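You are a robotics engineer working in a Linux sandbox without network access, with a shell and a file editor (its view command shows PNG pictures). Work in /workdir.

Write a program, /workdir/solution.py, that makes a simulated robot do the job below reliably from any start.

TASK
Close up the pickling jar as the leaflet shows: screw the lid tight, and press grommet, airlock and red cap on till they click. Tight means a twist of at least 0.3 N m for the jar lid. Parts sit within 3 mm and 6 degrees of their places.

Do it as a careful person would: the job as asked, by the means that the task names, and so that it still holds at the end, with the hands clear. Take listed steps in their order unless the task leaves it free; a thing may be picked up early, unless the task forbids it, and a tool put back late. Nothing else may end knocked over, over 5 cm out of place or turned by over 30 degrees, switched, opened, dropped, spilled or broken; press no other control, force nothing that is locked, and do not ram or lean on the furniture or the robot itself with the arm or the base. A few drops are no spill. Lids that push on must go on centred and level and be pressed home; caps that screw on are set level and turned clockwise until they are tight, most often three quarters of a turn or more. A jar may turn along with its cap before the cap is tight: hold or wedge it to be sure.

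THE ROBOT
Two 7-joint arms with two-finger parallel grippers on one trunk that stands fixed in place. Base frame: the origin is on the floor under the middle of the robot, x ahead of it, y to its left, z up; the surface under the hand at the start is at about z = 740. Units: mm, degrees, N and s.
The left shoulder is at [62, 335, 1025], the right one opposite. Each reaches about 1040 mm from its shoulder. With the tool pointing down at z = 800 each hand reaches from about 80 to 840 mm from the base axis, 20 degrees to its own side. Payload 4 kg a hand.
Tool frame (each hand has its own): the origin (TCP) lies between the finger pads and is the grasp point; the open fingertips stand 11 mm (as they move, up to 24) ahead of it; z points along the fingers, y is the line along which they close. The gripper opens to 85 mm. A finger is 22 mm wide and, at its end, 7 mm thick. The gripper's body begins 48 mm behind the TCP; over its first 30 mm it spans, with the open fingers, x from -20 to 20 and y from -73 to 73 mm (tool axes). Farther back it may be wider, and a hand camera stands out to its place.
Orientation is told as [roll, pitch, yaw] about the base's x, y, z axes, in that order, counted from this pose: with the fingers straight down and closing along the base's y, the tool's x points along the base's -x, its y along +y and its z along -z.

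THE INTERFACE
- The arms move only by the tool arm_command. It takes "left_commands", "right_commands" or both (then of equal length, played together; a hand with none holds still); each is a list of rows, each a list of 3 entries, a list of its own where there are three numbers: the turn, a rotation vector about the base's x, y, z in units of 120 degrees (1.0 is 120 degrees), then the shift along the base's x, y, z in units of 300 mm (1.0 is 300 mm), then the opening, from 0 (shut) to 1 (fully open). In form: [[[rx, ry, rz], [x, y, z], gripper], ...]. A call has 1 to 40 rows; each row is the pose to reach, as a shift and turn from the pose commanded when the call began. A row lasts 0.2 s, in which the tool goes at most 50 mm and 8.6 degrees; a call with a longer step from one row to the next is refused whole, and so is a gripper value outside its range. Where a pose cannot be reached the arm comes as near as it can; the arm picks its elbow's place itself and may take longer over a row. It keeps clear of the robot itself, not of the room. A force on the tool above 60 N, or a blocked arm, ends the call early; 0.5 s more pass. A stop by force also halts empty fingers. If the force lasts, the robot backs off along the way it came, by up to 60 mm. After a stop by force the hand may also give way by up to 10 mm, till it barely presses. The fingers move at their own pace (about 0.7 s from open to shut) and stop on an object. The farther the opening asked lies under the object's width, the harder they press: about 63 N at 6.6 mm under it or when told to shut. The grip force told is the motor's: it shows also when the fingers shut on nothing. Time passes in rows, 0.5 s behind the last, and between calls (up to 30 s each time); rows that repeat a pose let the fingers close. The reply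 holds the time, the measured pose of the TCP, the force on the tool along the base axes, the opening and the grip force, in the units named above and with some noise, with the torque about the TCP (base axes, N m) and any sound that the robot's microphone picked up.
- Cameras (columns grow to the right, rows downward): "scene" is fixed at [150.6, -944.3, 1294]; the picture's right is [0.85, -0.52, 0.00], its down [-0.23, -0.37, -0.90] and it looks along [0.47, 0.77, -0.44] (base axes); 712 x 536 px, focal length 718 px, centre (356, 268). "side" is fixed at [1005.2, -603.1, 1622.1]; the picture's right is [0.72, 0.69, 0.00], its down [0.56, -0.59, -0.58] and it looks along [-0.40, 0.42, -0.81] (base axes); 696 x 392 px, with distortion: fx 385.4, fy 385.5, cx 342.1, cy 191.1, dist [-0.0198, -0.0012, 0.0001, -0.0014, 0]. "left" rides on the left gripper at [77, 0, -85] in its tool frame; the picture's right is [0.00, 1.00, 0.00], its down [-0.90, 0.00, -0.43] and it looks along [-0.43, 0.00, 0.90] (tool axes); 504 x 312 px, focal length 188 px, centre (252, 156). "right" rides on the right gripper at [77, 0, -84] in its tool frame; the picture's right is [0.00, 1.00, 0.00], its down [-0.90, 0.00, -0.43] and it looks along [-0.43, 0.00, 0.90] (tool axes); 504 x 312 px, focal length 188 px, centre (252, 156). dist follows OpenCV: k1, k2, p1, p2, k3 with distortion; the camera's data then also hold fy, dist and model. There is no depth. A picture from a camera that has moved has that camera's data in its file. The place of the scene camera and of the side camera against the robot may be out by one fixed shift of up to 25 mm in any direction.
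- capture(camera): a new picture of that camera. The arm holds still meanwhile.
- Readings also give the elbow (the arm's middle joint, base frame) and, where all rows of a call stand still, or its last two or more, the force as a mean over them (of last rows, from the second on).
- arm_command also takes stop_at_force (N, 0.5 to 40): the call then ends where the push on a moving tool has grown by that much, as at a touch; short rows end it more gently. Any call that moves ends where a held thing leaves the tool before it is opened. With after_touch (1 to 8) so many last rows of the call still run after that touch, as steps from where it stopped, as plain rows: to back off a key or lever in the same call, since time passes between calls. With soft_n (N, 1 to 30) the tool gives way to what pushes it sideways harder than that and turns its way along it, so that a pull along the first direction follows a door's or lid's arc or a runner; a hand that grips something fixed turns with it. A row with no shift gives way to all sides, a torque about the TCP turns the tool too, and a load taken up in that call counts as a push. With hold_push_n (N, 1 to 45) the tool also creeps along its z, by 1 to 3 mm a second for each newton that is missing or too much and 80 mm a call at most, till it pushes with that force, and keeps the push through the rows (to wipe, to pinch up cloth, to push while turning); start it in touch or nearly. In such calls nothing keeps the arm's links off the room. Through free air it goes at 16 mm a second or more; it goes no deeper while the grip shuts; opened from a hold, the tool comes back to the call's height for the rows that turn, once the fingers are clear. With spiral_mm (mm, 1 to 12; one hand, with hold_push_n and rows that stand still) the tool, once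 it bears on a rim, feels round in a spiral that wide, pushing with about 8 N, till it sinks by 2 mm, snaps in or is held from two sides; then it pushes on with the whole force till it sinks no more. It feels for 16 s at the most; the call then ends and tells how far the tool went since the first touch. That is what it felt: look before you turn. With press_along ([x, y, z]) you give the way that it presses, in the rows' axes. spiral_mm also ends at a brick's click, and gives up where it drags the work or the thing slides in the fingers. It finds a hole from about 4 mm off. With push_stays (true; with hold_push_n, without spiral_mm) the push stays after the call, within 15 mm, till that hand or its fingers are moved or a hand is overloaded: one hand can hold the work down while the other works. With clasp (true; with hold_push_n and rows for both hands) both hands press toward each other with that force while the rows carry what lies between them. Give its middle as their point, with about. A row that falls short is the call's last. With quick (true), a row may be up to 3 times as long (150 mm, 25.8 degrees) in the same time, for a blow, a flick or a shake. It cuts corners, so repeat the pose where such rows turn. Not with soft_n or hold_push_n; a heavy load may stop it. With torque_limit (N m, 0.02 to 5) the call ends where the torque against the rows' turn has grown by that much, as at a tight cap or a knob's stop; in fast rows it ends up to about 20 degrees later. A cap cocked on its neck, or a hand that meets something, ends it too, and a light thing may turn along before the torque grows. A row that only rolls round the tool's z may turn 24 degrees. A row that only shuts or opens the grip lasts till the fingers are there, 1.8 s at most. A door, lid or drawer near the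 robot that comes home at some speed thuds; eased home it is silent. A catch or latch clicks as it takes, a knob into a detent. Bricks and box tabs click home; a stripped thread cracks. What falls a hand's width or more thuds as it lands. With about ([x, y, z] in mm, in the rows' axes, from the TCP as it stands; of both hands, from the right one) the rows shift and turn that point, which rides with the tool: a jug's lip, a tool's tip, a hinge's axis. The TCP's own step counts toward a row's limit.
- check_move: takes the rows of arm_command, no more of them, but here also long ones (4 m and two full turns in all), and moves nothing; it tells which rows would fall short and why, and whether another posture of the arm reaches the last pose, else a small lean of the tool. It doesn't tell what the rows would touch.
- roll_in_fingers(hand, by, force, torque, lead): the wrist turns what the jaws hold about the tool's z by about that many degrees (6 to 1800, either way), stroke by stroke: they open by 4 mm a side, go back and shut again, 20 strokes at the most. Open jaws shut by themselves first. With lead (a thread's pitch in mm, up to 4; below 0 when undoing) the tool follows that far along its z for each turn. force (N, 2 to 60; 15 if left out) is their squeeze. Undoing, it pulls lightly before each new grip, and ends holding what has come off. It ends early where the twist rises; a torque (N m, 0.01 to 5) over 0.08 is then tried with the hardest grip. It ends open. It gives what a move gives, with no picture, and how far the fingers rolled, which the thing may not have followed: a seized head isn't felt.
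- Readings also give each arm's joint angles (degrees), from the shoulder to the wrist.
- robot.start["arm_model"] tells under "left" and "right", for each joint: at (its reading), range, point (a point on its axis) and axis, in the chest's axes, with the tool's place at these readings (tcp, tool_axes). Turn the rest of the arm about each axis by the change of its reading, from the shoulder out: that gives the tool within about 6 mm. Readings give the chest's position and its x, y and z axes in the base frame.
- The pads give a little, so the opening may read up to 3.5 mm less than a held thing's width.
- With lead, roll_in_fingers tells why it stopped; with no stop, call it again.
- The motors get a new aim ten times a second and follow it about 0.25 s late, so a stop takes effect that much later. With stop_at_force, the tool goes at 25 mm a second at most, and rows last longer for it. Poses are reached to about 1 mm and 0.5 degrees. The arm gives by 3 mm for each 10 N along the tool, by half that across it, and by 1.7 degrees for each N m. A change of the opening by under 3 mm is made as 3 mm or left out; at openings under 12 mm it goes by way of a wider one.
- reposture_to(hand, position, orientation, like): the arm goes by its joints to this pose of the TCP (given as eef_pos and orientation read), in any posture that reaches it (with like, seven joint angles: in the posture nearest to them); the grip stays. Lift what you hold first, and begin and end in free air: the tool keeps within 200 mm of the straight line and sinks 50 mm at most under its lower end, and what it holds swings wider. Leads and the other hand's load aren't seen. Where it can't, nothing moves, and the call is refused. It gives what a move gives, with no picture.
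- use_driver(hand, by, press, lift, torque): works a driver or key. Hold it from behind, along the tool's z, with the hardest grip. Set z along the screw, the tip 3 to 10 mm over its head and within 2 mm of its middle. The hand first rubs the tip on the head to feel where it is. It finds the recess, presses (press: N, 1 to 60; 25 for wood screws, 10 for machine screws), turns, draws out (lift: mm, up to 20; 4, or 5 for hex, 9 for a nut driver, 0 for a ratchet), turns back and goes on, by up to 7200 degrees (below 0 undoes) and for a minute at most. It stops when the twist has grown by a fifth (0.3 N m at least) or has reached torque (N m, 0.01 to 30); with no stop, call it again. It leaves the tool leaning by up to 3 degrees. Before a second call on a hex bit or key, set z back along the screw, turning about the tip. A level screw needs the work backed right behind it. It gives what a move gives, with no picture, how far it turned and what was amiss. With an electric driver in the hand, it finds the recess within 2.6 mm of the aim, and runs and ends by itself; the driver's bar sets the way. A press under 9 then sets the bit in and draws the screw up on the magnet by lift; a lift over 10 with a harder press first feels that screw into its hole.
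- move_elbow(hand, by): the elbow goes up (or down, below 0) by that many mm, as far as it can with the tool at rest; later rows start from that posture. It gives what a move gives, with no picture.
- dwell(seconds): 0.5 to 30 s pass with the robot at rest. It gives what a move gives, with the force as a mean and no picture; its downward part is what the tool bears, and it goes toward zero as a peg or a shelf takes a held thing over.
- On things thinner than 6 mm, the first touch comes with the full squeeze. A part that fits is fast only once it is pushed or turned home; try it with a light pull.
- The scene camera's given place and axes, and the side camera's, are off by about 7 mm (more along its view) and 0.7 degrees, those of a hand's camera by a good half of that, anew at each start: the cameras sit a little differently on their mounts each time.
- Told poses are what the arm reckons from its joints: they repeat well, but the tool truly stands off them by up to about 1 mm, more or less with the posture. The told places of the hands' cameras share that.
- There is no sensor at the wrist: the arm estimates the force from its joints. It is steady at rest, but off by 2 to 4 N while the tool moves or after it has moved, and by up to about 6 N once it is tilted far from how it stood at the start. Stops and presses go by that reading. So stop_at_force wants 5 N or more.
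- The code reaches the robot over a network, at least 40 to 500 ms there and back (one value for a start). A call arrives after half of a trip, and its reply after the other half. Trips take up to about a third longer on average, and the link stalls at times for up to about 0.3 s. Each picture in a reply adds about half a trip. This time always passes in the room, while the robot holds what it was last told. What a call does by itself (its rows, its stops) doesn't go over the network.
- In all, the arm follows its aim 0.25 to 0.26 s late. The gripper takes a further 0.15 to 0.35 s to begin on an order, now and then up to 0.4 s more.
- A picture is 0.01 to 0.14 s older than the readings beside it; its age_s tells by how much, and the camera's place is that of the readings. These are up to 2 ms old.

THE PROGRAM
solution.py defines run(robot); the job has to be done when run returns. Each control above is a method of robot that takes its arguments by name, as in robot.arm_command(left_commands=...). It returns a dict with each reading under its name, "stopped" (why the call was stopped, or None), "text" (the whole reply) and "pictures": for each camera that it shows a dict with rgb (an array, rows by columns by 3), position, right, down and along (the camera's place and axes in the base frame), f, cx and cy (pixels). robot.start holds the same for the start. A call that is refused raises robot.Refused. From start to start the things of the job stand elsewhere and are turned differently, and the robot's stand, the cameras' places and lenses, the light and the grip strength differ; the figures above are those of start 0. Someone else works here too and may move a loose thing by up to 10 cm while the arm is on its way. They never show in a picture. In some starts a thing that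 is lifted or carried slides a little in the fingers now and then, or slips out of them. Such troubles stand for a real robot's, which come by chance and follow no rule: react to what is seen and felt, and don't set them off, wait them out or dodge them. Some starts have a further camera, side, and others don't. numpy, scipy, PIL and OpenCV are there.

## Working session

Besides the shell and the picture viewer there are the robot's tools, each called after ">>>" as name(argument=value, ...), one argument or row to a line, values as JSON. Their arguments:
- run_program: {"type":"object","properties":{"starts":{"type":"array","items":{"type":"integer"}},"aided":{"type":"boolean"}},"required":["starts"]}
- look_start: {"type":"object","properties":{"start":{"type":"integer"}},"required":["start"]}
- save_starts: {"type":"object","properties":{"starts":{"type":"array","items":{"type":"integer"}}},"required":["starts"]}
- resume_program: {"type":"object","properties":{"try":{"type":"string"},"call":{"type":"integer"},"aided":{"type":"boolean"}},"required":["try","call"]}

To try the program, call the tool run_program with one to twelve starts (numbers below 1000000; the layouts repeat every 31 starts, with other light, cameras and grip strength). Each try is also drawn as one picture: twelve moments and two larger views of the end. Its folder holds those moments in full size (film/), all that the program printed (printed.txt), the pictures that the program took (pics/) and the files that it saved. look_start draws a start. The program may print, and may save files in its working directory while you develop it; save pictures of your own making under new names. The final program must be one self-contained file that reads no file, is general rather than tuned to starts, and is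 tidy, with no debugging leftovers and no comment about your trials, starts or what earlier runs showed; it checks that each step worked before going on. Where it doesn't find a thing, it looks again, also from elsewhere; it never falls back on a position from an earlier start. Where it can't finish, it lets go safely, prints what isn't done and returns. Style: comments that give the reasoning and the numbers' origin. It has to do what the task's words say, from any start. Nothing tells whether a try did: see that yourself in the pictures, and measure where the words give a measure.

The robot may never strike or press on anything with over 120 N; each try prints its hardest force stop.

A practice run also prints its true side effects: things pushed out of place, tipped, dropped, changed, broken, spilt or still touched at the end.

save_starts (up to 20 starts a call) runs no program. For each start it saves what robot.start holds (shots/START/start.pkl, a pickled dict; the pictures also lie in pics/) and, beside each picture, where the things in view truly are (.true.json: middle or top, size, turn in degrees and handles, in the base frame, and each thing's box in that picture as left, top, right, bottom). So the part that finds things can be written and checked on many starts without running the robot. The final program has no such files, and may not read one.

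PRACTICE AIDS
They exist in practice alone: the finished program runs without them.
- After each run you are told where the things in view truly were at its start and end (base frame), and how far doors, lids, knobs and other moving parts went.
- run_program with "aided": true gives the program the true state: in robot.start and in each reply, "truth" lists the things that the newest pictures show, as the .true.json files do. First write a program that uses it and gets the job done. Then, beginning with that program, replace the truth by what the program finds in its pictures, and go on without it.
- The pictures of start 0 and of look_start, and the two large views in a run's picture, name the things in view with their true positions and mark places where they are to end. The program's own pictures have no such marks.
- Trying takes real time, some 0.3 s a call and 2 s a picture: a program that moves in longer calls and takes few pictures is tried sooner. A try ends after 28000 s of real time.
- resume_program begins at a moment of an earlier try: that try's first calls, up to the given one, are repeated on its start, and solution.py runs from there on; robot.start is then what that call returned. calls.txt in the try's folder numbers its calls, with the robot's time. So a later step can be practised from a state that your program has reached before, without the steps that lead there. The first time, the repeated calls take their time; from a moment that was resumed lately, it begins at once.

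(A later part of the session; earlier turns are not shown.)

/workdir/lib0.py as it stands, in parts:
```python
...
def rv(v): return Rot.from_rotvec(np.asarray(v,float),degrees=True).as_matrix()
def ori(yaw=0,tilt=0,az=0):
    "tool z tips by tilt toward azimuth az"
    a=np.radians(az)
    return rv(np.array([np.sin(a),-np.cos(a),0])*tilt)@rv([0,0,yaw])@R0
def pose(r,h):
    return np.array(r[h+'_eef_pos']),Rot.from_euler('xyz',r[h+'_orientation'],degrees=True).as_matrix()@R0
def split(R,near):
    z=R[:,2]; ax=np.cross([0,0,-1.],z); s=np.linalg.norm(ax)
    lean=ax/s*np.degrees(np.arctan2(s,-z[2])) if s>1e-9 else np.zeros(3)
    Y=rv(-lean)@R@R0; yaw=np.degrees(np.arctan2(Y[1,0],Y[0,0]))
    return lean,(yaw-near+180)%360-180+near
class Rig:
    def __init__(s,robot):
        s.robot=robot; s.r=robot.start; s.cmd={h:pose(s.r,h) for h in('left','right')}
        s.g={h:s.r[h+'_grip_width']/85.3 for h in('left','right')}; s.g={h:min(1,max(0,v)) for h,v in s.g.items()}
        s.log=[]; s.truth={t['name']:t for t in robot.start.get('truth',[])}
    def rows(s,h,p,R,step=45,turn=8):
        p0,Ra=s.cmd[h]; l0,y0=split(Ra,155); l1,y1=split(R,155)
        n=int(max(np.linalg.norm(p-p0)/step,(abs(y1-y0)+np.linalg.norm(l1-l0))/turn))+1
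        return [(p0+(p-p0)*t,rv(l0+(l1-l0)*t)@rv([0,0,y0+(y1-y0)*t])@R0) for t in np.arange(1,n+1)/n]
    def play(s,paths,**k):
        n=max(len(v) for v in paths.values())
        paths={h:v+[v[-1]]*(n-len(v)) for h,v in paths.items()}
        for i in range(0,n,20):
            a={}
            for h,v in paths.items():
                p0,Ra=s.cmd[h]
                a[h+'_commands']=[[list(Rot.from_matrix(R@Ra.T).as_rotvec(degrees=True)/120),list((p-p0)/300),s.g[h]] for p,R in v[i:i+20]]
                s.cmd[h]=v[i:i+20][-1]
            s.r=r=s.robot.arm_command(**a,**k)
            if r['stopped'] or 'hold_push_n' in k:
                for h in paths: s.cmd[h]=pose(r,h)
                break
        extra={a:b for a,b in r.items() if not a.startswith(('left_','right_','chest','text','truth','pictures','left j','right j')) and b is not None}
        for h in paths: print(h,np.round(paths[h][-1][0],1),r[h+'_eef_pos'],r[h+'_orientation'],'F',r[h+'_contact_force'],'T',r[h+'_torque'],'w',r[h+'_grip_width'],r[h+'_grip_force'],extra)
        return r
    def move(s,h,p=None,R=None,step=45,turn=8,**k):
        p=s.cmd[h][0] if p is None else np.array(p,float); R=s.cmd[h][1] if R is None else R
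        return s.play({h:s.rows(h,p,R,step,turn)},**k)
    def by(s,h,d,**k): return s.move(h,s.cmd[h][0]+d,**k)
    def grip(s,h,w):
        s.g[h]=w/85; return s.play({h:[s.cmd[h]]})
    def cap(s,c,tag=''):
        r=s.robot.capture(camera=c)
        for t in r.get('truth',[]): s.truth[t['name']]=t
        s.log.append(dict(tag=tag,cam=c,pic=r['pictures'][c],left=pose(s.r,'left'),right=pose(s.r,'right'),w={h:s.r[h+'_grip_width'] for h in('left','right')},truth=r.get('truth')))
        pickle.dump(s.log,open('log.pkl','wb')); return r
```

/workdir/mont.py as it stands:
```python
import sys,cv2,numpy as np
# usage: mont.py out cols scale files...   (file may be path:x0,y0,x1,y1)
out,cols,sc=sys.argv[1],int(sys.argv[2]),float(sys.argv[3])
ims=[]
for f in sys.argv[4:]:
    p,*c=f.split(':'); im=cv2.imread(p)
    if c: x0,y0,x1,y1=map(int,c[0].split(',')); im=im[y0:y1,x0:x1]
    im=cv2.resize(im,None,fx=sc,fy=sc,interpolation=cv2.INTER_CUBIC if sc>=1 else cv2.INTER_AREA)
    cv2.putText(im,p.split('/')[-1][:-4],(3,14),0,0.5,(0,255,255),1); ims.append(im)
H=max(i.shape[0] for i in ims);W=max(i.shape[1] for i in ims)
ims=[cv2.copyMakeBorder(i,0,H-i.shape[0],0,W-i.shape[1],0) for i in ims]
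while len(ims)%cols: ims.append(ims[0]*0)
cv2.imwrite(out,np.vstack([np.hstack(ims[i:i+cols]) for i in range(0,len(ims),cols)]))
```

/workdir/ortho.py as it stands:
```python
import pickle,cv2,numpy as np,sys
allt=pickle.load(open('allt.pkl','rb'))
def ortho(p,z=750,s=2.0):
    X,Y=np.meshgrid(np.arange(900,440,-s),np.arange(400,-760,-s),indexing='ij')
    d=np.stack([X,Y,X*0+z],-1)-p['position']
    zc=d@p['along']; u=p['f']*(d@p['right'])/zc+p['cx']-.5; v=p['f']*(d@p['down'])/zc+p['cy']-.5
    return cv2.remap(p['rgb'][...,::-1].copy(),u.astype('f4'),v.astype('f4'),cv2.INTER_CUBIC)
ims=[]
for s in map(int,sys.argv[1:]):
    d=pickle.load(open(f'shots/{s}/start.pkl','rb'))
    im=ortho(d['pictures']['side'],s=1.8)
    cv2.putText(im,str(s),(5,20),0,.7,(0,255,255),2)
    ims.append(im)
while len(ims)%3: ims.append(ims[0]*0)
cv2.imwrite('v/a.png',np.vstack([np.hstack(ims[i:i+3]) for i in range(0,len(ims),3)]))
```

View /workdir/v/a.png

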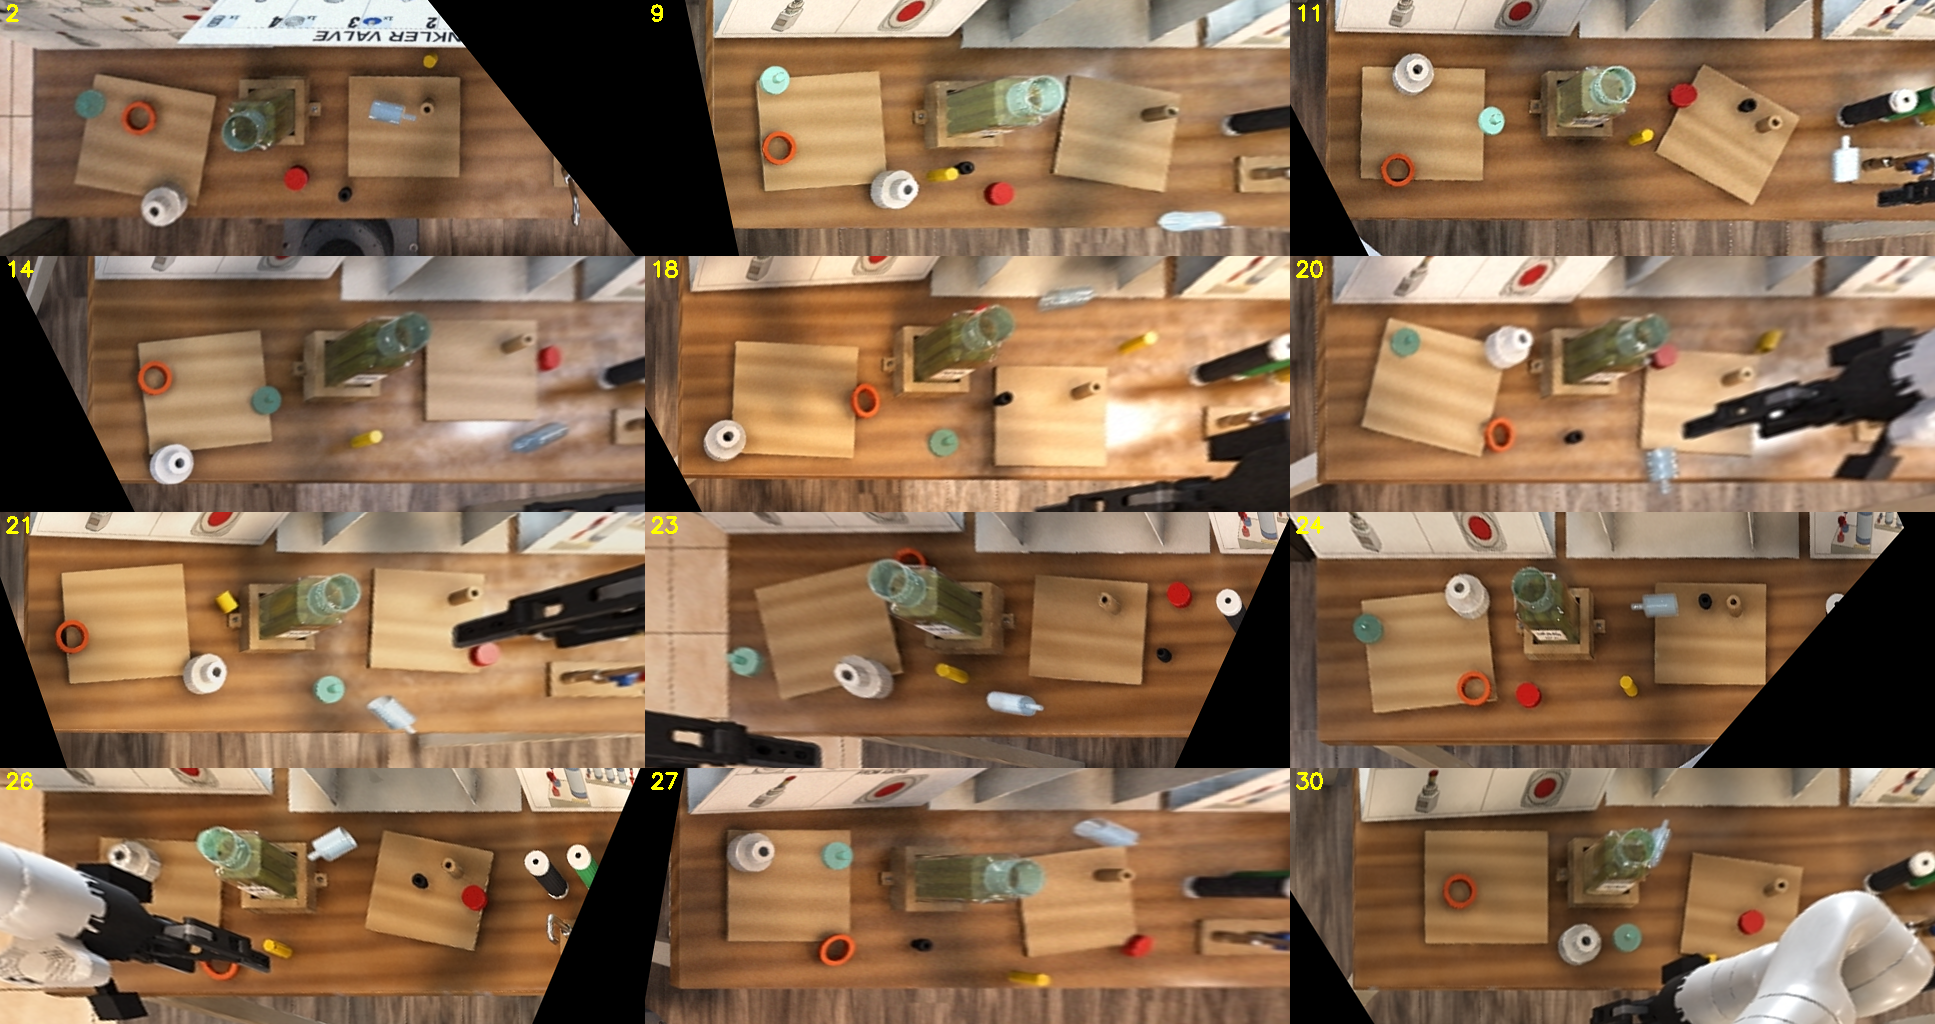

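```bash
cd /workdir
python3 - <<'E'
import re
s=open('/workdir/lib0.py').read()
s=s.replace("if r['stopped'] or 'hold_push_n' in k:","if r['stopped'] or 'hold_push_n' in k or any('out of reach' in a for a in r):")
s=s.replace("for h in paths: print(h,","for h in paths: L(s.n,h,").replace("r[h+'_grip_force'],extra)","r[h+'_grip_force'],'q',np.round(r[h+'_joint angles']).astype(int).tolist(),extra)")
s=s.replace("s.log=[];","s.n=0; s.log=[];").replace("s.r=r=s.robot.arm_command(**a,**k)","s.r=r=s.robot.arm_command(**a,**k); s.n+=1")
s=s.replace("r=s.robot.capture(camera=c)","r=s.robot.capture(camera=c); s.n+=1")
s=s.replace("class Rig:","""def L(*a):
    with open('dbg.txt','a') as f: print(*a,file=f)
def fk(m,q):
    R=np.eye(3); t=np.zeros(3); P=[];A=[]
    for i in range(7):
        a=np.array(m['axis'][i]); p=np.array(m['point'][i]); A.append(R@a); P.append(R@p+t)
        Q=rv(a/np.linalg.norm(a)*(q[i]-m['at'][i])); t=R@(p-Q@p)+t; R=R@Q
    return R@np.array(m['tcp'])+t+[0,0,1024.8],R@np.array(m['tool_axes']).T,np.array(P)+[0,0,1024.8],np.array(A)
class Rig:
    def other(s,name,h,**k):
        s.r=r=getattr(s.robot,name)(hand=h,**k); s.n+=1; s.cmd[h]=pose(r,h); s.g[h]=min(1,max(0,r[h+'_grip_width']/85))
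        L(s.n,name,h,r[h+'_eef_pos'],r[h+'_orientation'],'F',r[h+'_contact_force'],'T',r[h+'_torque'],'w',r[h+'_grip_width'],r[h+'_joint angles'],{a:b for a,b in r.items() if not a.startswith(('left_','right_','chest','text','truth','pictures','left j','right j')) and b is not None}); return r
    def tr(s,name):
        t=s.truth.get(name); L('   TRUE',name,t and (t['centre'],t['tilt'],t['yaw'],t['foot_top_z']))""")
open('/workdir/lib0.py','w').write(s)
E
cat > e3.py <<'E'
def tip(w): return 24-56.85+np.sqrt(57.15**2-(w/2-5.9)**2)
def run(robot):
    g=Rig(robot); T=g.truth
    C=lambda n: np.array(T[n]['centre'],float)
    var=abs(robot.start['pictures']['scene']['position'][0]-8)>1
    J=C('pickling jar'); J[2]=0; Z=np.array([0,0,1.])
    for h,s in(('left',1),('right',-1)):
        g.other('reposture_to',h,position=[480,300*s,1000],orientation=[0,0,180],like=[0,25,0,80,0,75,0])
    def viewer(h,z=930):
        s=1 if h=='left' else -1; az=-60*s; R=ori(180+az,85,az); d=np.array([np.cos(np.radians(az)),np.sin(np.radians(az)),0])
        g.move(h,J-185*d+z*Z+R@[-77,0,85],R)
    def at(h,pt,R,w,deep,z=None,**k):
        "put the pad point 'deep' behind the tip at pt"
        return g.move(h,pt-R[:,2]*(tip(w)-deep),R,**k)
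    viewer('right'); g.cap('right','empty jar')
    # weight
    c=C('glass weight'); R=ori(180,15,0); g.g['left']=.5
    at('left',c+70*Z,R,15,6); g.cap('left','weight'); at('left',c+6*Z,R,15,6,step=25); g.grip('left',0); w=g.r['left_grip_width']; g.by('left',170*Z)
    R=ori(145,15,-35); at('left',J+905*Z,R,15,6); g.cap('right','weight over'); g.cap('left','weight over')
    g.by('left',-90*Z,stop_at_force=6); g.cap('right','weight in'); g.cap('left','weight in'); g.tr('glass weight')
    g.grip('left',w+6); at('left',J+925*Z,R,15,6); g.cap('right','weight done'); g.cap('left','weight done'); g.tr('glass weight')
    # gasket
    c=C('jar gasket'); R=ori(180,10,0); g.g['left']=.9 if not var else .3
    off=np.array([0,25.5,0])*var; W=7 if var else 56
    at('left',c+off+170*Z,R,W,4); at('left',c+off+50*Z,R,W,4); g.cap('left','gasket'); at('left',c+off+4*Z,R,W,4,step=25)
    for w in ([60,57,54] if not var else [0]): g.grip('left',w)
    g.cap('left','gasket held'); g.by('left',170*Z)
    R=ori(145,10,-35); off=rv([0,0,-35])@off
    at('left',J+off+905*Z,R,W,4); g.cap('right','gasket over'); g.cap('left','gasket over'); g.tr('jar gasket')
    at('left',J+off+875*Z,R,W,4); g.by('left',-30*Z,stop_at_force=6); g.cap('right','gasket in'); g.cap('left','gasket in'); g.tr('jar gasket')
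    g.grip('left',W+12); at('left',J+915*Z,R,W,4); g.cap('right','gasket done'); g.cap('left','gasket done'); g.tr('jar gasket')
    # lid
    c=C('jar lid'); R=ori(180,10,0); g.g['left']=.75
    at('left',c+170*Z,R,38,7); at('left',c+60*Z,R,38,7); g.cap('left','lid'); at('left',c+11*Z,R,38,7,step=25); g.grip('left',0); g.by('left',170*Z)
    R=ori(145,10,-35); at('left',J+915*Z,R,38,7); g.cap('right','lid over'); g.cap('left','lid over'); g.tr('jar lid')
    at('left',J+900*Z,R,38,7); g.by('left',-40*Z,stop_at_force=8); g.cap('right','lid in'); g.tr('jar lid')
    g.grip('left',60); g.by('left',40*Z); g.cap('left','lid set'); g.tr('jar lid')
    g.play({'left':g.rows('left',np.array([520,200,980.]),ori(150,30,-30)),'right':g.rows('right',np.array([600,-250,950.]),ori(180))})
    c=C('jar lid'); g.g['right']=.7; R=ori(200); at('right',J+(c[2]+50)*Z,R,38,7); viewer('left'); at('right',J+(c[2]+11)*Z,R,38,7,step=20); g.cap('left','lid before')
    for i in range(3):
        r=g.other('roll_in_fingers','right',by=500,torque=.6,lead=3,force=30); L(r['text'][-600:]); g.cap('left','lid rolled'); g.tr('jar lid'); g.tr('pickling jar')
        if 'twist' in r['text'] or 'torque' in r['text'].replace('_torque',''): break
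    g.grip('right',60); g.by('right',40*Z); g.cap('right','lid done'); g.tr('jar lid')
    top=T['jar lid']['foot_top_z'][1]
    # grommet
    c=C('grommet'); R=ori(200); g.g['right']=.5
    at('right',c+190*Z,R,20,4); at('right',c+50*Z,R,20,4); g.cap('right','grommet'); at('right',c+6*Z,R,20,4,step=25); g.grip('right',25); g.grip('right',20 if var else 18); g.by('right',180*Z)
    at('right',J+(top+30)*Z,R,20,4); g.cap('left','grommet over'); g.cap('right','grommet over'); g.tr('grommet')
    g.by('right',-35*Z,stop_at_force=6); g.cap('left','grommet in'); g.tr('grommet')
    if var: g.play({'right':[g.cmd['right']]*12},hold_push_n=25); g.cap('left','grommet pushed'); g.tr('grommet')
    g.grip('right',35); g.by('right',20*Z); g.cap('left','grommet let go'); g.tr('grommet'); g.grip('right',0)
    g.by('right',-35*Z,stop_at_force=6)
    for f in (15,30,45): g.play({'right':[g.cmd['right']]*8},hold_push_n=f); g.cap('left','grommet pressed'); g.tr('grommet')
    g.by('right',30*Z); g.grip('right',60); g.cap('right','grommet done'); g.cap('left','grommet done'); g.tr('grommet')
E
cat lib0.py e3.py > solution.py
```

```text
(no output)
```

>>> run_program(
  starts=[2,33],
  aided=true,
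)

```text
start 2: the program ran to its end; ended at 194 s after 93 calls; force stops 0; side effects: none; picture: runs/007_start2/film.png
truly, at the start (base frame, mm): glass weight middle [710.0, 225.0, 759.0], turned -75.0 degrees; jar gasket middle [686.0, 137.0, 753.0], turned -156.0 degrees; float cup middle [793.0, -379.0, 756.0], turned 58.0 degrees; jar lid middle [536.0, 89.0, 765.0], turned -14.0 degrees; grommet middle [551.0, -227.0, 748.0], turned -97.0 degrees; airlock middle [699.0, -317.0, 765.0], turned -120.0 degrees; airlock cap middle [577.0, -138.0, 746.0], turned 67.0 degrees; lid board middle [645.0, 132.0, 744.0], turned -100.0 degrees; pickling jar middle [700.0, -100.0, 797.0], turned -90.0 degrees; airlock board middle [670.0, -330.0, 757.0], turned -90.0 degrees; pickling jar leaflet middle [904.0, 116.0, 873.0], turned -89.0 degrees
truly, at the end (base frame, mm): glass weight middle [699.0, -99.0, 843.0], turned -113.0 degrees; jar gasket middle [686.0, 138.0, 753.0], turned -155.0 degrees; float cup middle [793.0, -379.0, 756.0], turned 58.0 degrees; jar lid middle [700.0, -100.0, 860.0], turned -48.0 degrees; grommet middle [700.0, -100.0, 877.0], turned -97.0 degrees; airlock middle [699.0, -317.0, 765.0], turned -120.0 degrees; airlock cap middle [577.0, -138.0, 746.0], turned 67.0 degrees; pickling jar middle [700.0, -100.0, 797.0], turned -91.0 degrees; lid board middle [645.0, 132.0, 744.0], turned -100.0 degrees; pickling jar leaflet middle [904.0, 116.0, 873.0], turned -89.0 degrees; airlock board middle [670.0, -330.0, 757.0], turned -90.0 degrees; valve leaflet middle [921.0, -320.0, 873.0], turned 90.0 degrees; valve bonnet middle [1140.0, -100.0, 832.0], turned 90.0 degrees; bonnet ring middle [1140.0, -100.0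, 810.0], turned 90.0 degrees

start 33: the program ran to its end; ended at 203 s after 93 calls; force stops 0; side effects: none; picture: runs/007_start33/film.png
truly, at the start (base frame, mm): glass weight middle [710.0, 225.0, 759.0], turned -75.0 degrees; jar gasket middle [686.0, 137.0, 753.0], turned -156.0 degrees; float cup middle [793.0, -379.0, 756.0], turned 58.0 degrees; jar lid middle [536.0, 89.0, 765.0], turned -14.0 degrees; grommet middle [551.0, -227.0, 748.0], turned -97.0 degrees; airlock middle [699.0, -317.0, 765.0], turned -120.0 degrees; airlock cap middle [577.0, -138.0, 746.0], turned 67.0 degrees; lid board middle [645.0, 132.0, 744.0], turned -100.0 degrees; pickling jar middle [700.0, -100.0, 797.0], turned -90.0 degrees; pickling jar leaflet middle [904.0, 116.0, 873.0], turned -89.0 degrees
truly, at the end (base frame, mm): glass weight middle [701.0, -98.0, 843.0], turned -110.0 degrees; jar gasket middle [627.0, 172.0, 753.0], turned -158.0 degrees; float cup middle [793.0, -379.0, 756.0], turned 58.0 degrees; jar lid middle [700.0, -100.0, 860.0], turned -51.0 degrees; grommet middle [701.0, -100.0, 878.0], turned -88.0 degrees; airlock middle [699.0, -317.0, 765.0], turned -120.0 degrees; airlock cap middle [577.0, -138.0, 746.0], turned 67.0 degrees; pickling jar middle [700.0, -100.0, 797.0], turned -91.0 degrees; lid board middle [645.0, 132.0, 744.0], turned -100.0 degrees; pickling jar leaflet middle [904.0, 116.0, 873.0], turned -89.0 degrees; airlock board middle [670.0, -330.0, 757.0], turned -90.0 degrees; valve leaflet middle [921.0, -320.0, 873.0], turned 90.0 degrees; valve bonnet middle [1140.0, -100.0, 832.0], turned 90.0 degrees; bonnet ring middle [1140.0, -100.0, 810.0], turned 90.0 degrees
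```

```bash
cd /workdir/runs; cut -c1-330 007_start2/dbg.txt | sed 's/  */ /g; s/, /,/g; s/ T \[[^]]*\]//; s/time_s/t/'
```

```text
1 reposture_to left [480.0,300.1,1000.2] [0.1,0.0,-179.9] F [1.2,0.6,1.3] w 85.1 [-5.3,18.4,-12.2,93.5,4.0,68.5,-7.9] {'t': 8.5}
2 reposture_to right [479.6,-300.1,999.9] [0.0,-0.3,-179.7] F [-3.3,1.2,0.1] w 85.1 [-6.9,18.8,-14.6,93.2,4.9,68.9,-8.5] {'t': 16.6}
3 right [ 646.5 -192.7 845.9] [647.0,-193.1,846.0] [-4.1,85.5,-123.8] F [-3.8,0.9,0.9] w 85.1 0.1 q [-57,103,-74,99,-14,17,121] {'t': 21.0}
5 left [705.3 225. 846.7] [705.7,224.6,846.7] [-0.2,14.8,179.9] F [0.2,0.1,1.4] w 42.9 0.0 q [7,48,-7,74,11,44,-18] {'t': 23.1}
7 left [705.3 225. 782.7] [705.7,224.8,782.8] [-0.3,15.1,179.8] F [0.0,0.7,1.6] w 42.9 0.0 q [8,53,-5,77,12,36,-19] {'t': 24.4}
8 left [705.3 225. 782.7] [705.6,225.1,783.3] [-0.3,15.1,179.8] F [0.7,1.3,3.4] w 15.5 42.2 q [8,52,-5,77,12,36,-19] {'t': 25.8}
9 left [705.3 225. 952.7] [704.5,225.1,952.3] [-0.2,14.9,179.9] F [-0.2,0.2,0.5] w 15.5 42.8 q [6,41,-9,66,11,59,-16] {'t': 27.1}
10 left [696.1 -97.3 922.7] [695.9,-97.0,922.4] [-0.1,15.0,145.1] F [-0.4,1.3,0.6] w 15.5 42.9 q [31,63,-15,28,14,75,-3] {'t': 29.3}
13 left [696.1 -97.3 832.7] [697.0,-98.3,867.5] [0.0,15.1,145.2] F [0.0,0.0,1.5] w 15.5 42.2 q [30,64,-14,35,14,67,-4] {'stopped': "stopped in row 3 (left hand): the force on the tool changed by as much as was asked; the commanded pose now lies on the row's line,as far along as the tool got",'
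 TRUE glass weight ([701.0,-101.0,843.0],0,-112.0,[832.0,855.0])
16 left [697. -98.3 867.5] [696.4,-97.4,867.4] [0.0,15.1,145.2] F [-0.2,-0.5,1.3] w 21.5 0.0 q [30,64,-14,35,14,66,-4] {'t': 34.6}
17 left [696.1 -97.3 942.7] [695.0,-96.2,942.8] [0.0,14.9,144.6] F [0.0,-0.2,0.5] w 21.5 0.1 q [31,63,-14,24,13,79,-1] {'t': 35.6}
 TRUE glass weight ([700.0,-101.0,843.0],0,-112.0,[832.0,854.0])
20 left [683.2 137. 938.6] [681.6,138.4,938.6] [0.1,10.2,179.9] F [-0.1,0.4,0.9] w 77.3 0.0 q [15,45,-7,60,9,66,-23] {'t': 37.6}
21 left [683.2 137. 818.6] [682.9,137.7,818.7] [-0.2,10.2,179.7] F [0.4,1.0,1.3] w 77.3 0.1 q [16,52,-5,69,10,50,-25] {'t': 38.8}
23 left [683.2 137. 772.6] [683.0,137.5,772.4] [-0.1,10.1,179.8] F [-0.6,0.3,2.1] w 77.3 0.0 q [16,56,-6,70,12,45,-26] {'t': 39.9}
24 left [683.2 137. 772.6] [682.1,138.0,772.3] [-0.1,10.1,179.8] F [-0.7,0.3,2.4] w 60.3 0.0 q [16,56,-6,71,12,45,-26] {'t': 41.1}
25 left [683.2 137. 772.6] [682.1,138.0,772.2] [-0.1,10.1,179.8] F [-0.8,0.2,2.5] w 57.4 0.1 q [16,56,-6,71,12,45,-26] {'t': 42.4}
26 left [683.2 137. 772.6] [682.1,138.0,772.2] [-0.1,10.1,179.8] F [-0.8,0.1,2.0] w 52.9 1.5 q [16,56,-6,71,12,45,-26] {'t': 43.9}
28 left [683.2 137. 942.6] [682.4,137.8,942.2] [-0.1,10.1,179.7] F [-0.3,0.0,0.8] w 52.5 0.0 q [15,45,-8,60,10,67,-23] {'t': 45.4}
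29 left [697.7 -98.4 920.6] [695.7,-89.6,920.7] [0.1,10.1,145.7] F [0.0,-0.7,1.1] w 52.5 0.1 q [33,74,-12,1,12,95,1] {'t': 47.9,'left hand out of reach,approached as far as the arm can': 'row 6 (row 6: joint 4 at its end (1 is at the shoulder); short by 8.0 mm and 1.0 degrees)'}
 TRUE jar gasket ([686.0,138.0,753.0],0,-155.0,[748.0,758.0])
32 left [697.7 -98.4 890.6] [697.2,-98.8,893.0] [-0.4,10.4,145.1] F [0.5,0.2,1.5] w 52.5 0.0 q [33,73,-12,9,12,88,0] {'t': 48.9}
33 left [697.7 -98.4 860.6] [697.5,-98.3,876.3] [-0.3,10.2,145.1] F [-0.6,0.2,2.8] w 52.5 0.0 q [33,72,-12,13,12,85,0] {'stopped': "stopped in row 1 (left hand): the force on the tool changed by as much as was asked; the commanded pose now lies on the row's line,as far along as the tool got",
 TRUE jar gasket ([686.0,138.0,753.0],0,-155.0,[748.0,758.0])
36 left [697.5 -98.3 876.3] [697.5,-98.5,876.2] [-0.4,10.2,145.1] F [-0.2,-0.3,1.9] w 68.5 0.0 q [33,72,-12,13,12,85,-1] {'t': 52.0}
37 left [697.7 -98.4 930.6] [696.3,-97.7,903.7] [0.1,10.2,145.1] F [0.1,0.0,0.9] w 68.5 0.0 q [34,75,-12,2,12,93,1] {'t': 53.2,'left hand out of reach,approached as far as the arm can': 'row 2 (row 2: joint 4 at its end (1 is at the shoulder); short by 28.0 mm and 0.0 degrees)'}
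 TRUE jar gasket ([686.0,138.0,753.0],0,-155.0,[748.0,758.0])
40 left [533.3 89. 950.5] [533.6,87.8,949.8] [0.0,10.0,179.9] F [0.1,1.1,0.9] w 64.4 0.0 q [27,29,-5,87,9,56,-35] {'t': 56.9}
41 left [533.3 89. 840.5] [533.3,89.0,840.0] [0.0,10.0,179.9] F [0.3,0.1,1.3] w 64.4 0.1 q [28,37,-3,96,11,39,-38] {'t': 58.8}
43 left [533.3 89. 791.5] [533.3,89.8,791.0] [-0.1,10.0,179.9] F [0.6,-0.3,0.8] w 64.4 0.1 q [28,42,-2,98,12,32,-39] {'t': 60.1}
44 left [533.3 89. 791.5] [533.2,89.7,791.4] [0.0,10.0,179.9] F [1.1,0.1,1.3] w 38.1 42.3 q [28,42,-2,98,12,32,-39] {'t': 62.0}
45 left [533.3 89. 961.5] [533.3,90.0,961.2] [0.0,9.9,179.9] F [1.3,0.5,-0.4] w 38.1 42.5 q [27,28,-4,86,8,57,-34] {'t': 63.4}
46 left [697.8 -98.4 930.5] [690.9,-91.1,930.5] [-0.4,10.1,146.0] F [0.1,1.1,1.1] w 38.1 42.6 q [34,72,-8,2,8,95,0] {'t': 66.0,'left hand out of reach,approached as far as the arm can': 'row 6 (row 6: joint 4 at its end (1 is at the shoulder); short by 10.0 mm and 1.0 degrees)'}
 TRUE jar lid ([693.0,-92.0,905.0],3,-48.0,[886.0,924.0])
49 left [697.8 -98.4 915.5] [693.2,-93.8,923.4] [0.3,10.4,145.7] F [0.3,0.8,0.8] w 38.1 42.4 q [33,73,-9,2,8,94,0] {'t': 67.2,'left hand out of reach,approached as far as the arm can': 'row 1 (row 1: joint 4 at its end (1 is at the shoulder); short by 10.0 mm and 1.0 degrees)'}
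50 left [693.2 -93.8 883.4] [694.1,-93.6,896.7] [0.5,10.7,145.7] F [0.6,1.0,3.2] w 38.1 42.4 q [32,69,-9,17,8,84,0] {'stopped': "stopped in row 1 (left hand): the force on the tool changed by as much as was asked; the commanded pose now lies on the row's line,as far along as the tool got",'ti
 TRUE jar lid ([696.0,-95.0,871.0],3,-48.0,[852.0,890.0])
52 left [694.1 -93.6 896.7] [693.1,-93.5,896.5] [-0.1,10.3,145.6] F [0.3,0.1,1.4] w 60.7 0.1 q [33,69,-9,16,8,84,-1] {'t': 70.9}
53 left [694.1 -93.6 936.7] [692.4,-92.2,935.4] [0.0,10.7,145.6] F [1.0,-0.1,0.4] w 60.7 0.0 q [34,73,-8,1,8,96,1] {'t': 72.4}
 TRUE jar lid ([699.0,-101.0,868.0],0,-49.0,[851.0,885.0])
55 left [520. 200. 980.] [519.7,199.5,979.8] [-0.5,29.8,150.1] F [0.4,-1.0,1.1] w 60.7 0.0 q [-9,12,-22,116,-10,25,26] {'t': 77.9}
55 right [ 600. -250. 950.] [600.0,-250.7,950.3] [-0.3,0.6,179.4] F [-2.7,0.1,-1.2] w 85.1 0.0 q [10,36,4,74,-2,70,-7] {'t': 77.9}
56 right [ 700. -100. 933.8] [700.5,-101.0,935.4] [-0.3,0.3,-160.5] F [-3.1,0.1,-0.9] w 59.2 0.0 q [19,60,0,28,0,91,0] {'t': 80.3}
57 left [646.5 -7.3 845.9] [646.0,-7.5,845.7] [-3.4,84.8,117.0] F [-2.3,-1.8,2.5] w 60.7 0.0 q [-32,106,-77,102,32,-14,76] {'t': 83.3}
58 right [ 700. -100. 894.8] [699.8,-99.9,895.3] [-0.3,0.3,-160.5] F [-1.8,-1.3,0.6] w 59.2 0.0 q [20,60,0,35,0,84,0] {'t': 85.0}
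60 roll_in_fingers right [700.5,-99.4,890.7] [-0.8,0.0,59.6] F [-1.5,-0.3,-0.9] w 54.4 [25.9,60.6,21.7,36.5,-18.3,84.4,-133.6] {'t': 122.7,'fingers rolled': 500.0,'strokes': 4}
dth: 60.7
left_grip_force: 0.0
left_joint angles: [-32.4,106.1,-77.3,102.2,31.4,-13.6,75.8]
left_elbow: [397.0,556.0,914.0]
right_eef_pos: [700.5,-99.4,890.7]
right_orientation: [-0.8,0.0,59.6]
right_contact_force: [-1.5,-0.3,-0.9]
right_mean force: [-1.5,0.08,-1.28]
right_torque: [0.02,-0.03,-0.01]
right_grip_width: 54.4
right_grip_force: 0.1
right_joint angles: [25.9,60.6,21.7,36.5,-18.3,84.4,-133.6]
right_elbow: [392.9,-174.9,1229.0]
chest position: [-0.0,-0.0,1025.0]
chest axes: [[1.0,0.0,0.0],[0.0,1.0,0.0],[0.0,0.0,1.0]]
fingers rolled: 500.0
strokes: 4
 TRUE jar lid ([700.0,-100.0,862.0],0,169.0,[845.0,879.0])
 TRUE pickling jar ([700.0,-100.0,797.0],0,-93.0,[740.0,855.0])
62 roll_in_fingers right [699.6,-100.0,890.1] [0.5,0.7,-172.4] F [-1.2,0.2,-1.2] w 53.6 [20.0,60.1,0.2,36.4,0.5,83.0,-12.4] {'stopped': 'the twist at the wrist rose to the torque asked for','t': 162.6,'fingers rolled': 229.0,'strokes': 4}
106.1,-77.3,102.2,31.5,-13.6,75.7]
left_elbow: [397.0,556.0,914.0]
right_eef_pos: [699.6,-100.0,890.1]
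right_orientation: [0.5,0.7,-172.4]
right_contact_force: [-1.2,0.2,-1.2]
right_mean force: [-1.15,0.22,-1.17]
right_torque: [-0.06,-0.15,0.0]
right_grip_width: 53.6
right_grip_force: 0.2
right_joint angles: [20.0,60.1,0.2,36.4,0.5,83.0,-12.4]
right_elbow: [404.1,-210.1,1235.0]
chest position: [-0.0,-0.0,1025.0]
chest axes: [[1.0,0.0,0.0],[0.0,1.0,0.0],[0.0,0.0,1.0]]
fingers rolled: 229.0
strokes: 4
stopped: the twist at the wrist rose to the torque asked for
 TRUE jar lid ([700.0,-100.0,860.0],0,-48.0,[843.0,877.0])
 TRUE pickling jar ([700.0,-100.0,797.0],0,-90.0,[740.0,855.0])
64 right [ 699.6 -100. 890.1] [699.6,-100.0,890.1] [0.5,0.7,-172.4] F [-1.5,0.0,-1.2] w 59.6 0.1 q [20,60,0,36,0,83,-12] {'t': 163.9}
65 right [ 699.6 -100. 930.1] [699.1,-100.3,929.1] [0.5,0.6,-172.4] F [-1.4,-0.2,-2.5] w 59.6 0.1 q [20,59,0,31,0,89,-12] {'t': 164.7}
 TRUE jar lid ([700.0,-100.0,860.0],0,-48.0,[843.0,877.0])
67 right [ 551. -227. 958.2] [550.2,-227.3,957.7] [0.0,0.1,-159.9] F [-3.7,1.5,-2.4] w 42.9 0.0 q [9,30,-4,83,2,67,7] {'t': 166.6}
68 right [ 551. -227. 818.2] [551.1,-226.8,817.9] [0.0,0.0,-159.8] F [-1.6,1.8,1.3] w 42.9 0.1 q [10,41,-3,93,3,46,6] {'t': 168.0}
70 right [ 551. -227. 774.2] [550.6,-227.3,773.7] [0.0,0.0,-159.8] F [-2.5,1.5,-0.9] w 42.9 0.0 q [10,45,-3,94,3,40,6] {'t': 169.1}
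71 right [ 551. -227. 774.2] [550.9,-227.1,774.1] [0.0,0.0,-159.8] F [-2.3,1.4,-0.9] w 24.8 0.0 q [10,45,-3,94,3,41,6] {'t': 170.3}
72 right [ 551. -227. 774.2] [550.9,-227.2,774.6] [0.0,0.0,-159.8] F [-2.6,1.6,1.4] w 18.9 3.9 q [10,45,-3,94,3,41,6] {'t': 172.3}
73 right [ 551. -227. 954.2] [550.6,-227.5,954.2] [0.0,0.1,-159.9] F [-1.8,0.8,-1.9] w 18.9 3.9 q [9,30,-4,83,2,67,7] {'t': 173.8}
74 right [ 700. -100. 927.2] [700.1,-100.3,925.4] [0.0,-0.1,-159.8] F [-1.7,0.4,-1.7] w 21.5 11.4 q [19,61,-3,29,2,91,0] {'t': 175.8}
 TRUE grommet ([700.0,-100.0,901.0],0,-97.0,[892.0,909.0])
77 right [ 700. -100. 892.2] [700.2,-100.2,903.7] [0.1,-0.1,-159.9] F [-1.8,0.8,0.7] w 22.9 23.0 q [19,61,-3,32,2,87,0] {'stopped': "stopped in row 1 (right hand): the force on the tool changed by as much as was asked; the commanded pose now lies on the row's line,as far along as the tool g
 TRUE grommet ([700.0,-100.0,878.0],0,-97.0,[869.0,886.0])
79 right [ 700.2 -100.2 903.7] [700.1,-100.2,903.3] [0.0,-0.2,-159.9] F [-2.1,0.8,-0.1] w 35.5 0.0 q [19,61,-3,32,2,87,0] {'t': 179.5}
80 right [ 700.2 -100.2 923.7] [699.9,-100.4,924.5] [0.1,-0.1,-159.9] F [-2.3,0.6,-2.2] w 35.5 0.0 q [19,60,-3,29,2,90,0] {'t': 181.0}
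 TRUE grommet ([700.0,-100.0,878.0],0,-96.0,[869.0,886.0])
82 right [ 700.2 -100.2 923.7] [699.9,-100.5,924.7] [0.1,-0.1,-159.9] F [-2.3,0.4,-2.3] w 0.0 34.2 q [19,60,-3,29,2,90,0] {'t': 182.5}
83 right [ 700.2 -100.2 888.7] [700.3,-100.5,910.3] [0.1,-0.1,-159.9] F [-1.7,0.7,0.1] w 0.0 33.0 q [19,61,-3,31,2,88,0] {'stopped': "stopped in row 1 (right hand): the force on the tool changed by as much as was asked; the commanded pose now lies on the row's line,as far along as the tool go
84 right [ 700.3 -100.5 910.3] [700.3,-100.1,908.8] [0.1,0.2,-159.9] F [-5.8,-1.1,15.7] w 0.0 32.7 q [19,60,-3,32,2,87,0] {'t': 186.2,'heard': 'snap'}
 TRUE grommet ([700.0,-100.0,877.0],0,-96.0,[868.0,885.0])
86 right [ 700.3 -100.1 908.8] [700.7,-99.9,908.8] [0.1,0.5,-159.9] F [-9.5,-2.3,29.3] w 0.0 33.4 q [19,60,-3,33,2,86,0] {'t': 188.6}
 TRUE grommet ([700.0,-100.0,877.0],0,-96.0,[868.0,885.0])
88 right [700.7 -99.9 908.8] [701.0,-99.6,909.0] [0.2,0.9,-159.9] F [-12.9,-3.6,45.5] w 0.0 32.7 q [19,60,-3,33,2,86,0] {'t': 190.9}
 TRUE grommet ([701.0,-100.0,876.0],0,-97.0,[868.0,885.0])
90 right [701. -99.6 939. ] [701.0,-99.5,909.1] [0.1,0.5,-160.0] F [0.2,1.1,9.0] w 0.0 33.0 q [19,60,-3,33,2,87,0] {'t': 191.8}
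91 right [701. -99.6 939. ] [700.8,-99.7,908.8] [0.1,0.4,-160.0] F [-1.7,0.6,-0.5] w 60.3 0.0 q [19,60,-3,33,2,87,0] {'t': 193.6}
 TRUE grommet ([700.0,-100.0,877.0],0,-97.0,[868.0,885.0])
```

```bash
cd /workdir/runs; cat > ../short.sh <<'E'
#!/bin/bash
sed -E "s/  */ /g; s/, /,/g; s/ T \[[^]]*\]//; s/time_s/t/; s/ q \[[^]]*\]//; s/stopped in row ([0-9]+) \([a-z ]*\): the force on the tool changed[^\"]*/TOUCH\1/; s/hand out of reach,approached as far as the arm can/SHORT/" | cut -c1-${1:-220}
E
chmod +x ../short.sh; grep -E '^(2[0-9]|3[0-7]|7[2-9]|8[0-9]) |TRUE (grom|jar gas)' 007_start33/dbg.txt | ../short.sh | cut -d' ' -f1,2,5-;  cd 007_start2/pics; python3 ../../../mont.py /workdir/v/a.png 5 2 $(for i in 004_right 011_right 014_right 018_right 051_right 059_left 063_left 075_left 078_left 092_right; do ls $i.png 2>/dev/null; done | sed 's/$/:160,10,350,230/'); ls | grep png | tr '\n' ' '
```

```text
20 left 942.9] [683.1,161.4,941.6] [-0.2,9.8,179.6] F [-0.1,0.0,1.0] w 26.0 0.0 {'t': 41.3}
21 left 822.9] [682.5,161.9,822.9] [-0.2,9.9,179.6] F [0.4,-2.2,-0.5] w 26.0 0.2 {'t': 43.3}
23 left 776.9] [683.0,162.3,776.8] [-0.2,9.9,179.6] F [0.0,-0.4,1.0] w 26.0 0.1 {'t': 44.5}
24 left 776.9] [682.9,162.1,776.6] [-0.2,9.9,179.6] F [-0.1,-0.3,0.8] w 0.0 40.1 {'t': 46.0}
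26 left 946.9] [682.5,162.3,946.3] [-0.2,9.8,179.6] F [-0.3,-0.3,-0.3] w 0.0 39.7 {'t': 47.6}
27 left 924.9] [708.6,-66.5,924.5] [-0.2,10.1,146.4] F [0.1,-0.9,-1.0] w 0.0 40.1 {'t': 50.4,'left SHORT': 'row 6 (row 6: joint 4 at its end (1 is at the shoulder); short by 12.0 mm and 2.0 degrees)'}
 TRUE ([627.0,172.0,753.0],0,-158.0,[748.0,758.0])
30 left 894.9] [712.0,-76.6,897.4] [0.2,10.3,145.1] F [0.4,-0.5,0.0] w 0.0 40.5 {'t': 51.7}
31 left 864.9] [712.2,-77.3,880.4] [0.3,10.0,145.0] F [0.7,1.5,1.8] w 0.0 39.7 {'stopped': "TOUCH1",'t': 53.4,'stopped in row 1 (left hand)': "the force on the tool changed by as much as was asked; the comma
 TRUE ([627.0,172.0,753.0],0,-158.0,[748.0,758.0])
34 left 880.4] [712.1,-77.4,880.4] [0.2,10.0,145.0] F [1.0,1.0,1.3] w 18.9 0.1 {'t': 55.0}
35 left 934.9] [700.0,-89.7,915.8] [-0.3,10.6,145.0] F [0.3,0.4,0.1] w 18.9 0.0 {'t': 57.3,'left SHORT': 'row 2 (row 2: joint 4 at its end (1 is at the shoulder); short by 21.0 mm and 0.0 degrees)'}
 TRUE ([627.0,172.0,753.0],0,-158.0,[748.0,758.0])
72 right -100. 927.2] [700.0,-99.7,926.6] [0.0,-0.3,-160.0] F [-0.8,0.9,0.4] w 18.4 3.6 {'t': 179.6}
 TRUE
75 right -100. 892.2] [700.1,-99.8,903.1] [0.0,-0.3,-160.0] F [-0.8,-1.5,1.1] w 22.3 14.6 {'stopped': "TOUCH1",'t': 182.0,'stopped in row 1 (right hand)': "the force on the tool changed by as much as was asked; th
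 TRUE
77 right 903.1] [701.0,-99.0,900.9] [0.0,0.6,-160.0] F [-5.6,-1.2,24.9] w 22.1 21.4 {'t': 185.2}
 TRUE
79 right 900.9] [701.3,-99.2,901.9] [0.0,0.0,-160.0] F [-0.4,0.7,-0.3] w 35.2 0.1 {'t': 188.3}
80 right 920.9] [699.9,-99.9,900.9] [0.0,0.1,-160.0] F [-0.4,-0.9,0.0] w 35.2 0.1 {'t': 189.1}
 TRUE
82 right 920.9] [700.0,-99.9,901.4] [0.0,0.1,-160.0] F [-0.6,0.0,1.3] w 22.1 52.3 {'t': 190.8}
83 right 885.9] [700.1,-99.8,901.3] [0.0,0.1,-160.0] F [-1.1,-0.5,1.0] w 22.1 52.1 {'stopped': "TOUCH1",'t': 191.9,'stopped in row 1 (right hand)': "the force on the tool changed by as much as was asked; the c
84 right 901.3] [700.2,-99.8,901.2] [0.0,0.4,-159.9] F [-4.9,-2.2,14.6] w 22.1 51.9 {'t': 194.2}
 TRUE
86 right 901.2] [700.3,-99.7,901.2] [0.0,0.6,-160.0] F [-10.1,-4.2,30.3] w 22.1 51.3 {'t': 196.6}
 TRUE
88 right 901.2] [700.4,-99.7,901.2] [0.0,1.0,-160.0] F [-13.5,-4.6,44.6] w 22.1 51.5 {'t': 199.0}
 TRUE
 TRUE
000_left.png 000_right.png 000_scene.png 000_side.png 006_right.png 009_left.png 015_right.png 016_left.png 018_right.png 019_left.png 023_right.png 024_left.png 027_left.png 033_left.png 037_right.png 038_left.png 042_right.png 043_left.png 046_right.png 047_left.png 051_left.png 057_right.png 058_left.png 062_right.png 066_left.png 073_left.png 076_left.png 079_left.png 082_right.png 085_right.png 092_left.png 093_right.png 095_left.png 098_left.png 103_left.png 105_left.png 107_left.png 111_right.png 112_left.png 
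```

View /workdir/v/a.png

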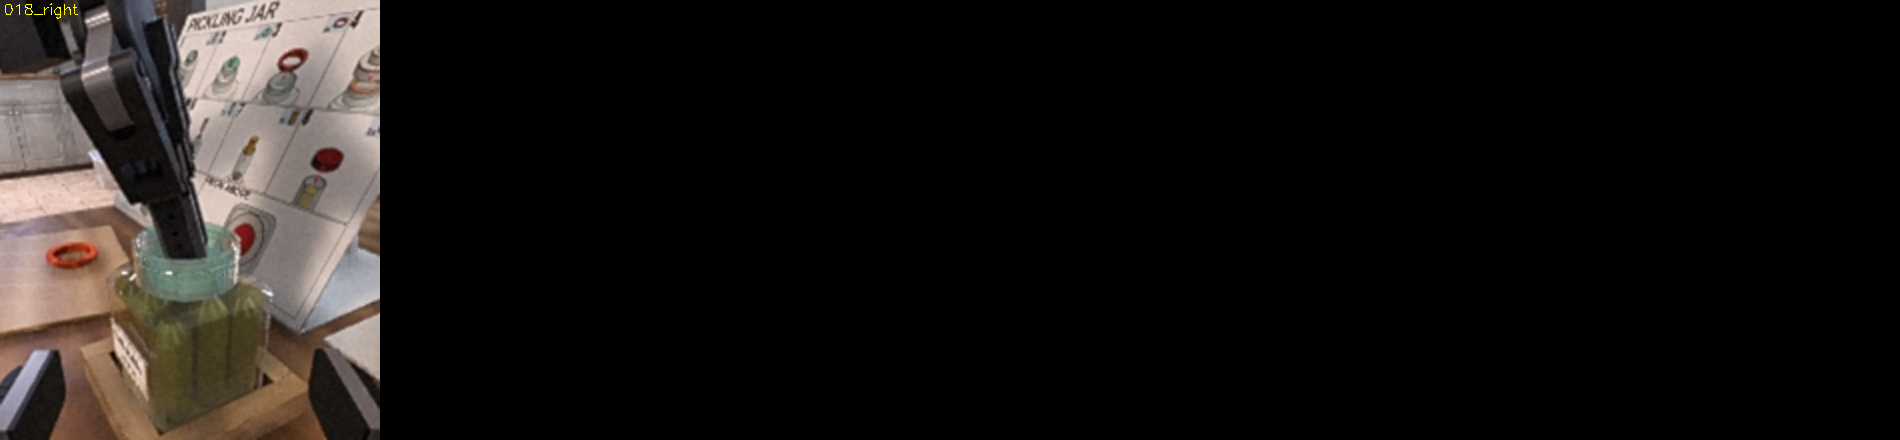

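```bash
cd /workdir
cat > vlog.py <<'E'
import sys,cv2,numpy as np,pickle,re
# vlog.py run cols scale crop(x0,y0,x1,y1 or -) regex
run,cols,sc,crop,pat=sys.argv[1],int(sys.argv[2]),float(sys.argv[3]),sys.argv[4],sys.argv[5]
ims=[]
for r in run.split(','):
  for i,e in enumerate(pickle.load(open(f'runs/{r}/log.pkl','rb'))):
    name=f"{i} {e['cam']} {e['tag']}"
    if not re.search(pat,name): continue
    im=e['pic']['rgb'][...,::-1]
    if crop!='-': x0,y0,x1,y1=map(int,crop.split(',')); im=im[y0:y1,x0:x1]
    im=cv2.resize(im,None,fx=sc,fy=sc,interpolation=cv2.INTER_CUBIC if sc>=1 else cv2.INTER_AREA)
    cv2.putText(im,name,(3,14),0,0.5,(0,255,255),1); ims.append(im)
H=max(i.shape[0] for i in ims);W=max(i.shape[1] for i in ims)
ims=[cv2.copyMakeBorder(i,0,H-i.shape[0],0,W-i.shape[1],0) for i in ims]
while len(ims)%cols: ims.append(ims[0]*0)
cv2.imwrite('v/a.png',np.vstack([np.hstack(ims[i:i+cols]) for i in range(0,len(ims),cols)]))
E
python3 vlog.py 007_start2 5 2 160,40,350,260 'empty|weight done|left weight over|left gasket$|left gasket held|lid set|lid before|left grommet (over|in|let|done)|right (lid done|grommet)'
```

```text
(no output)
```

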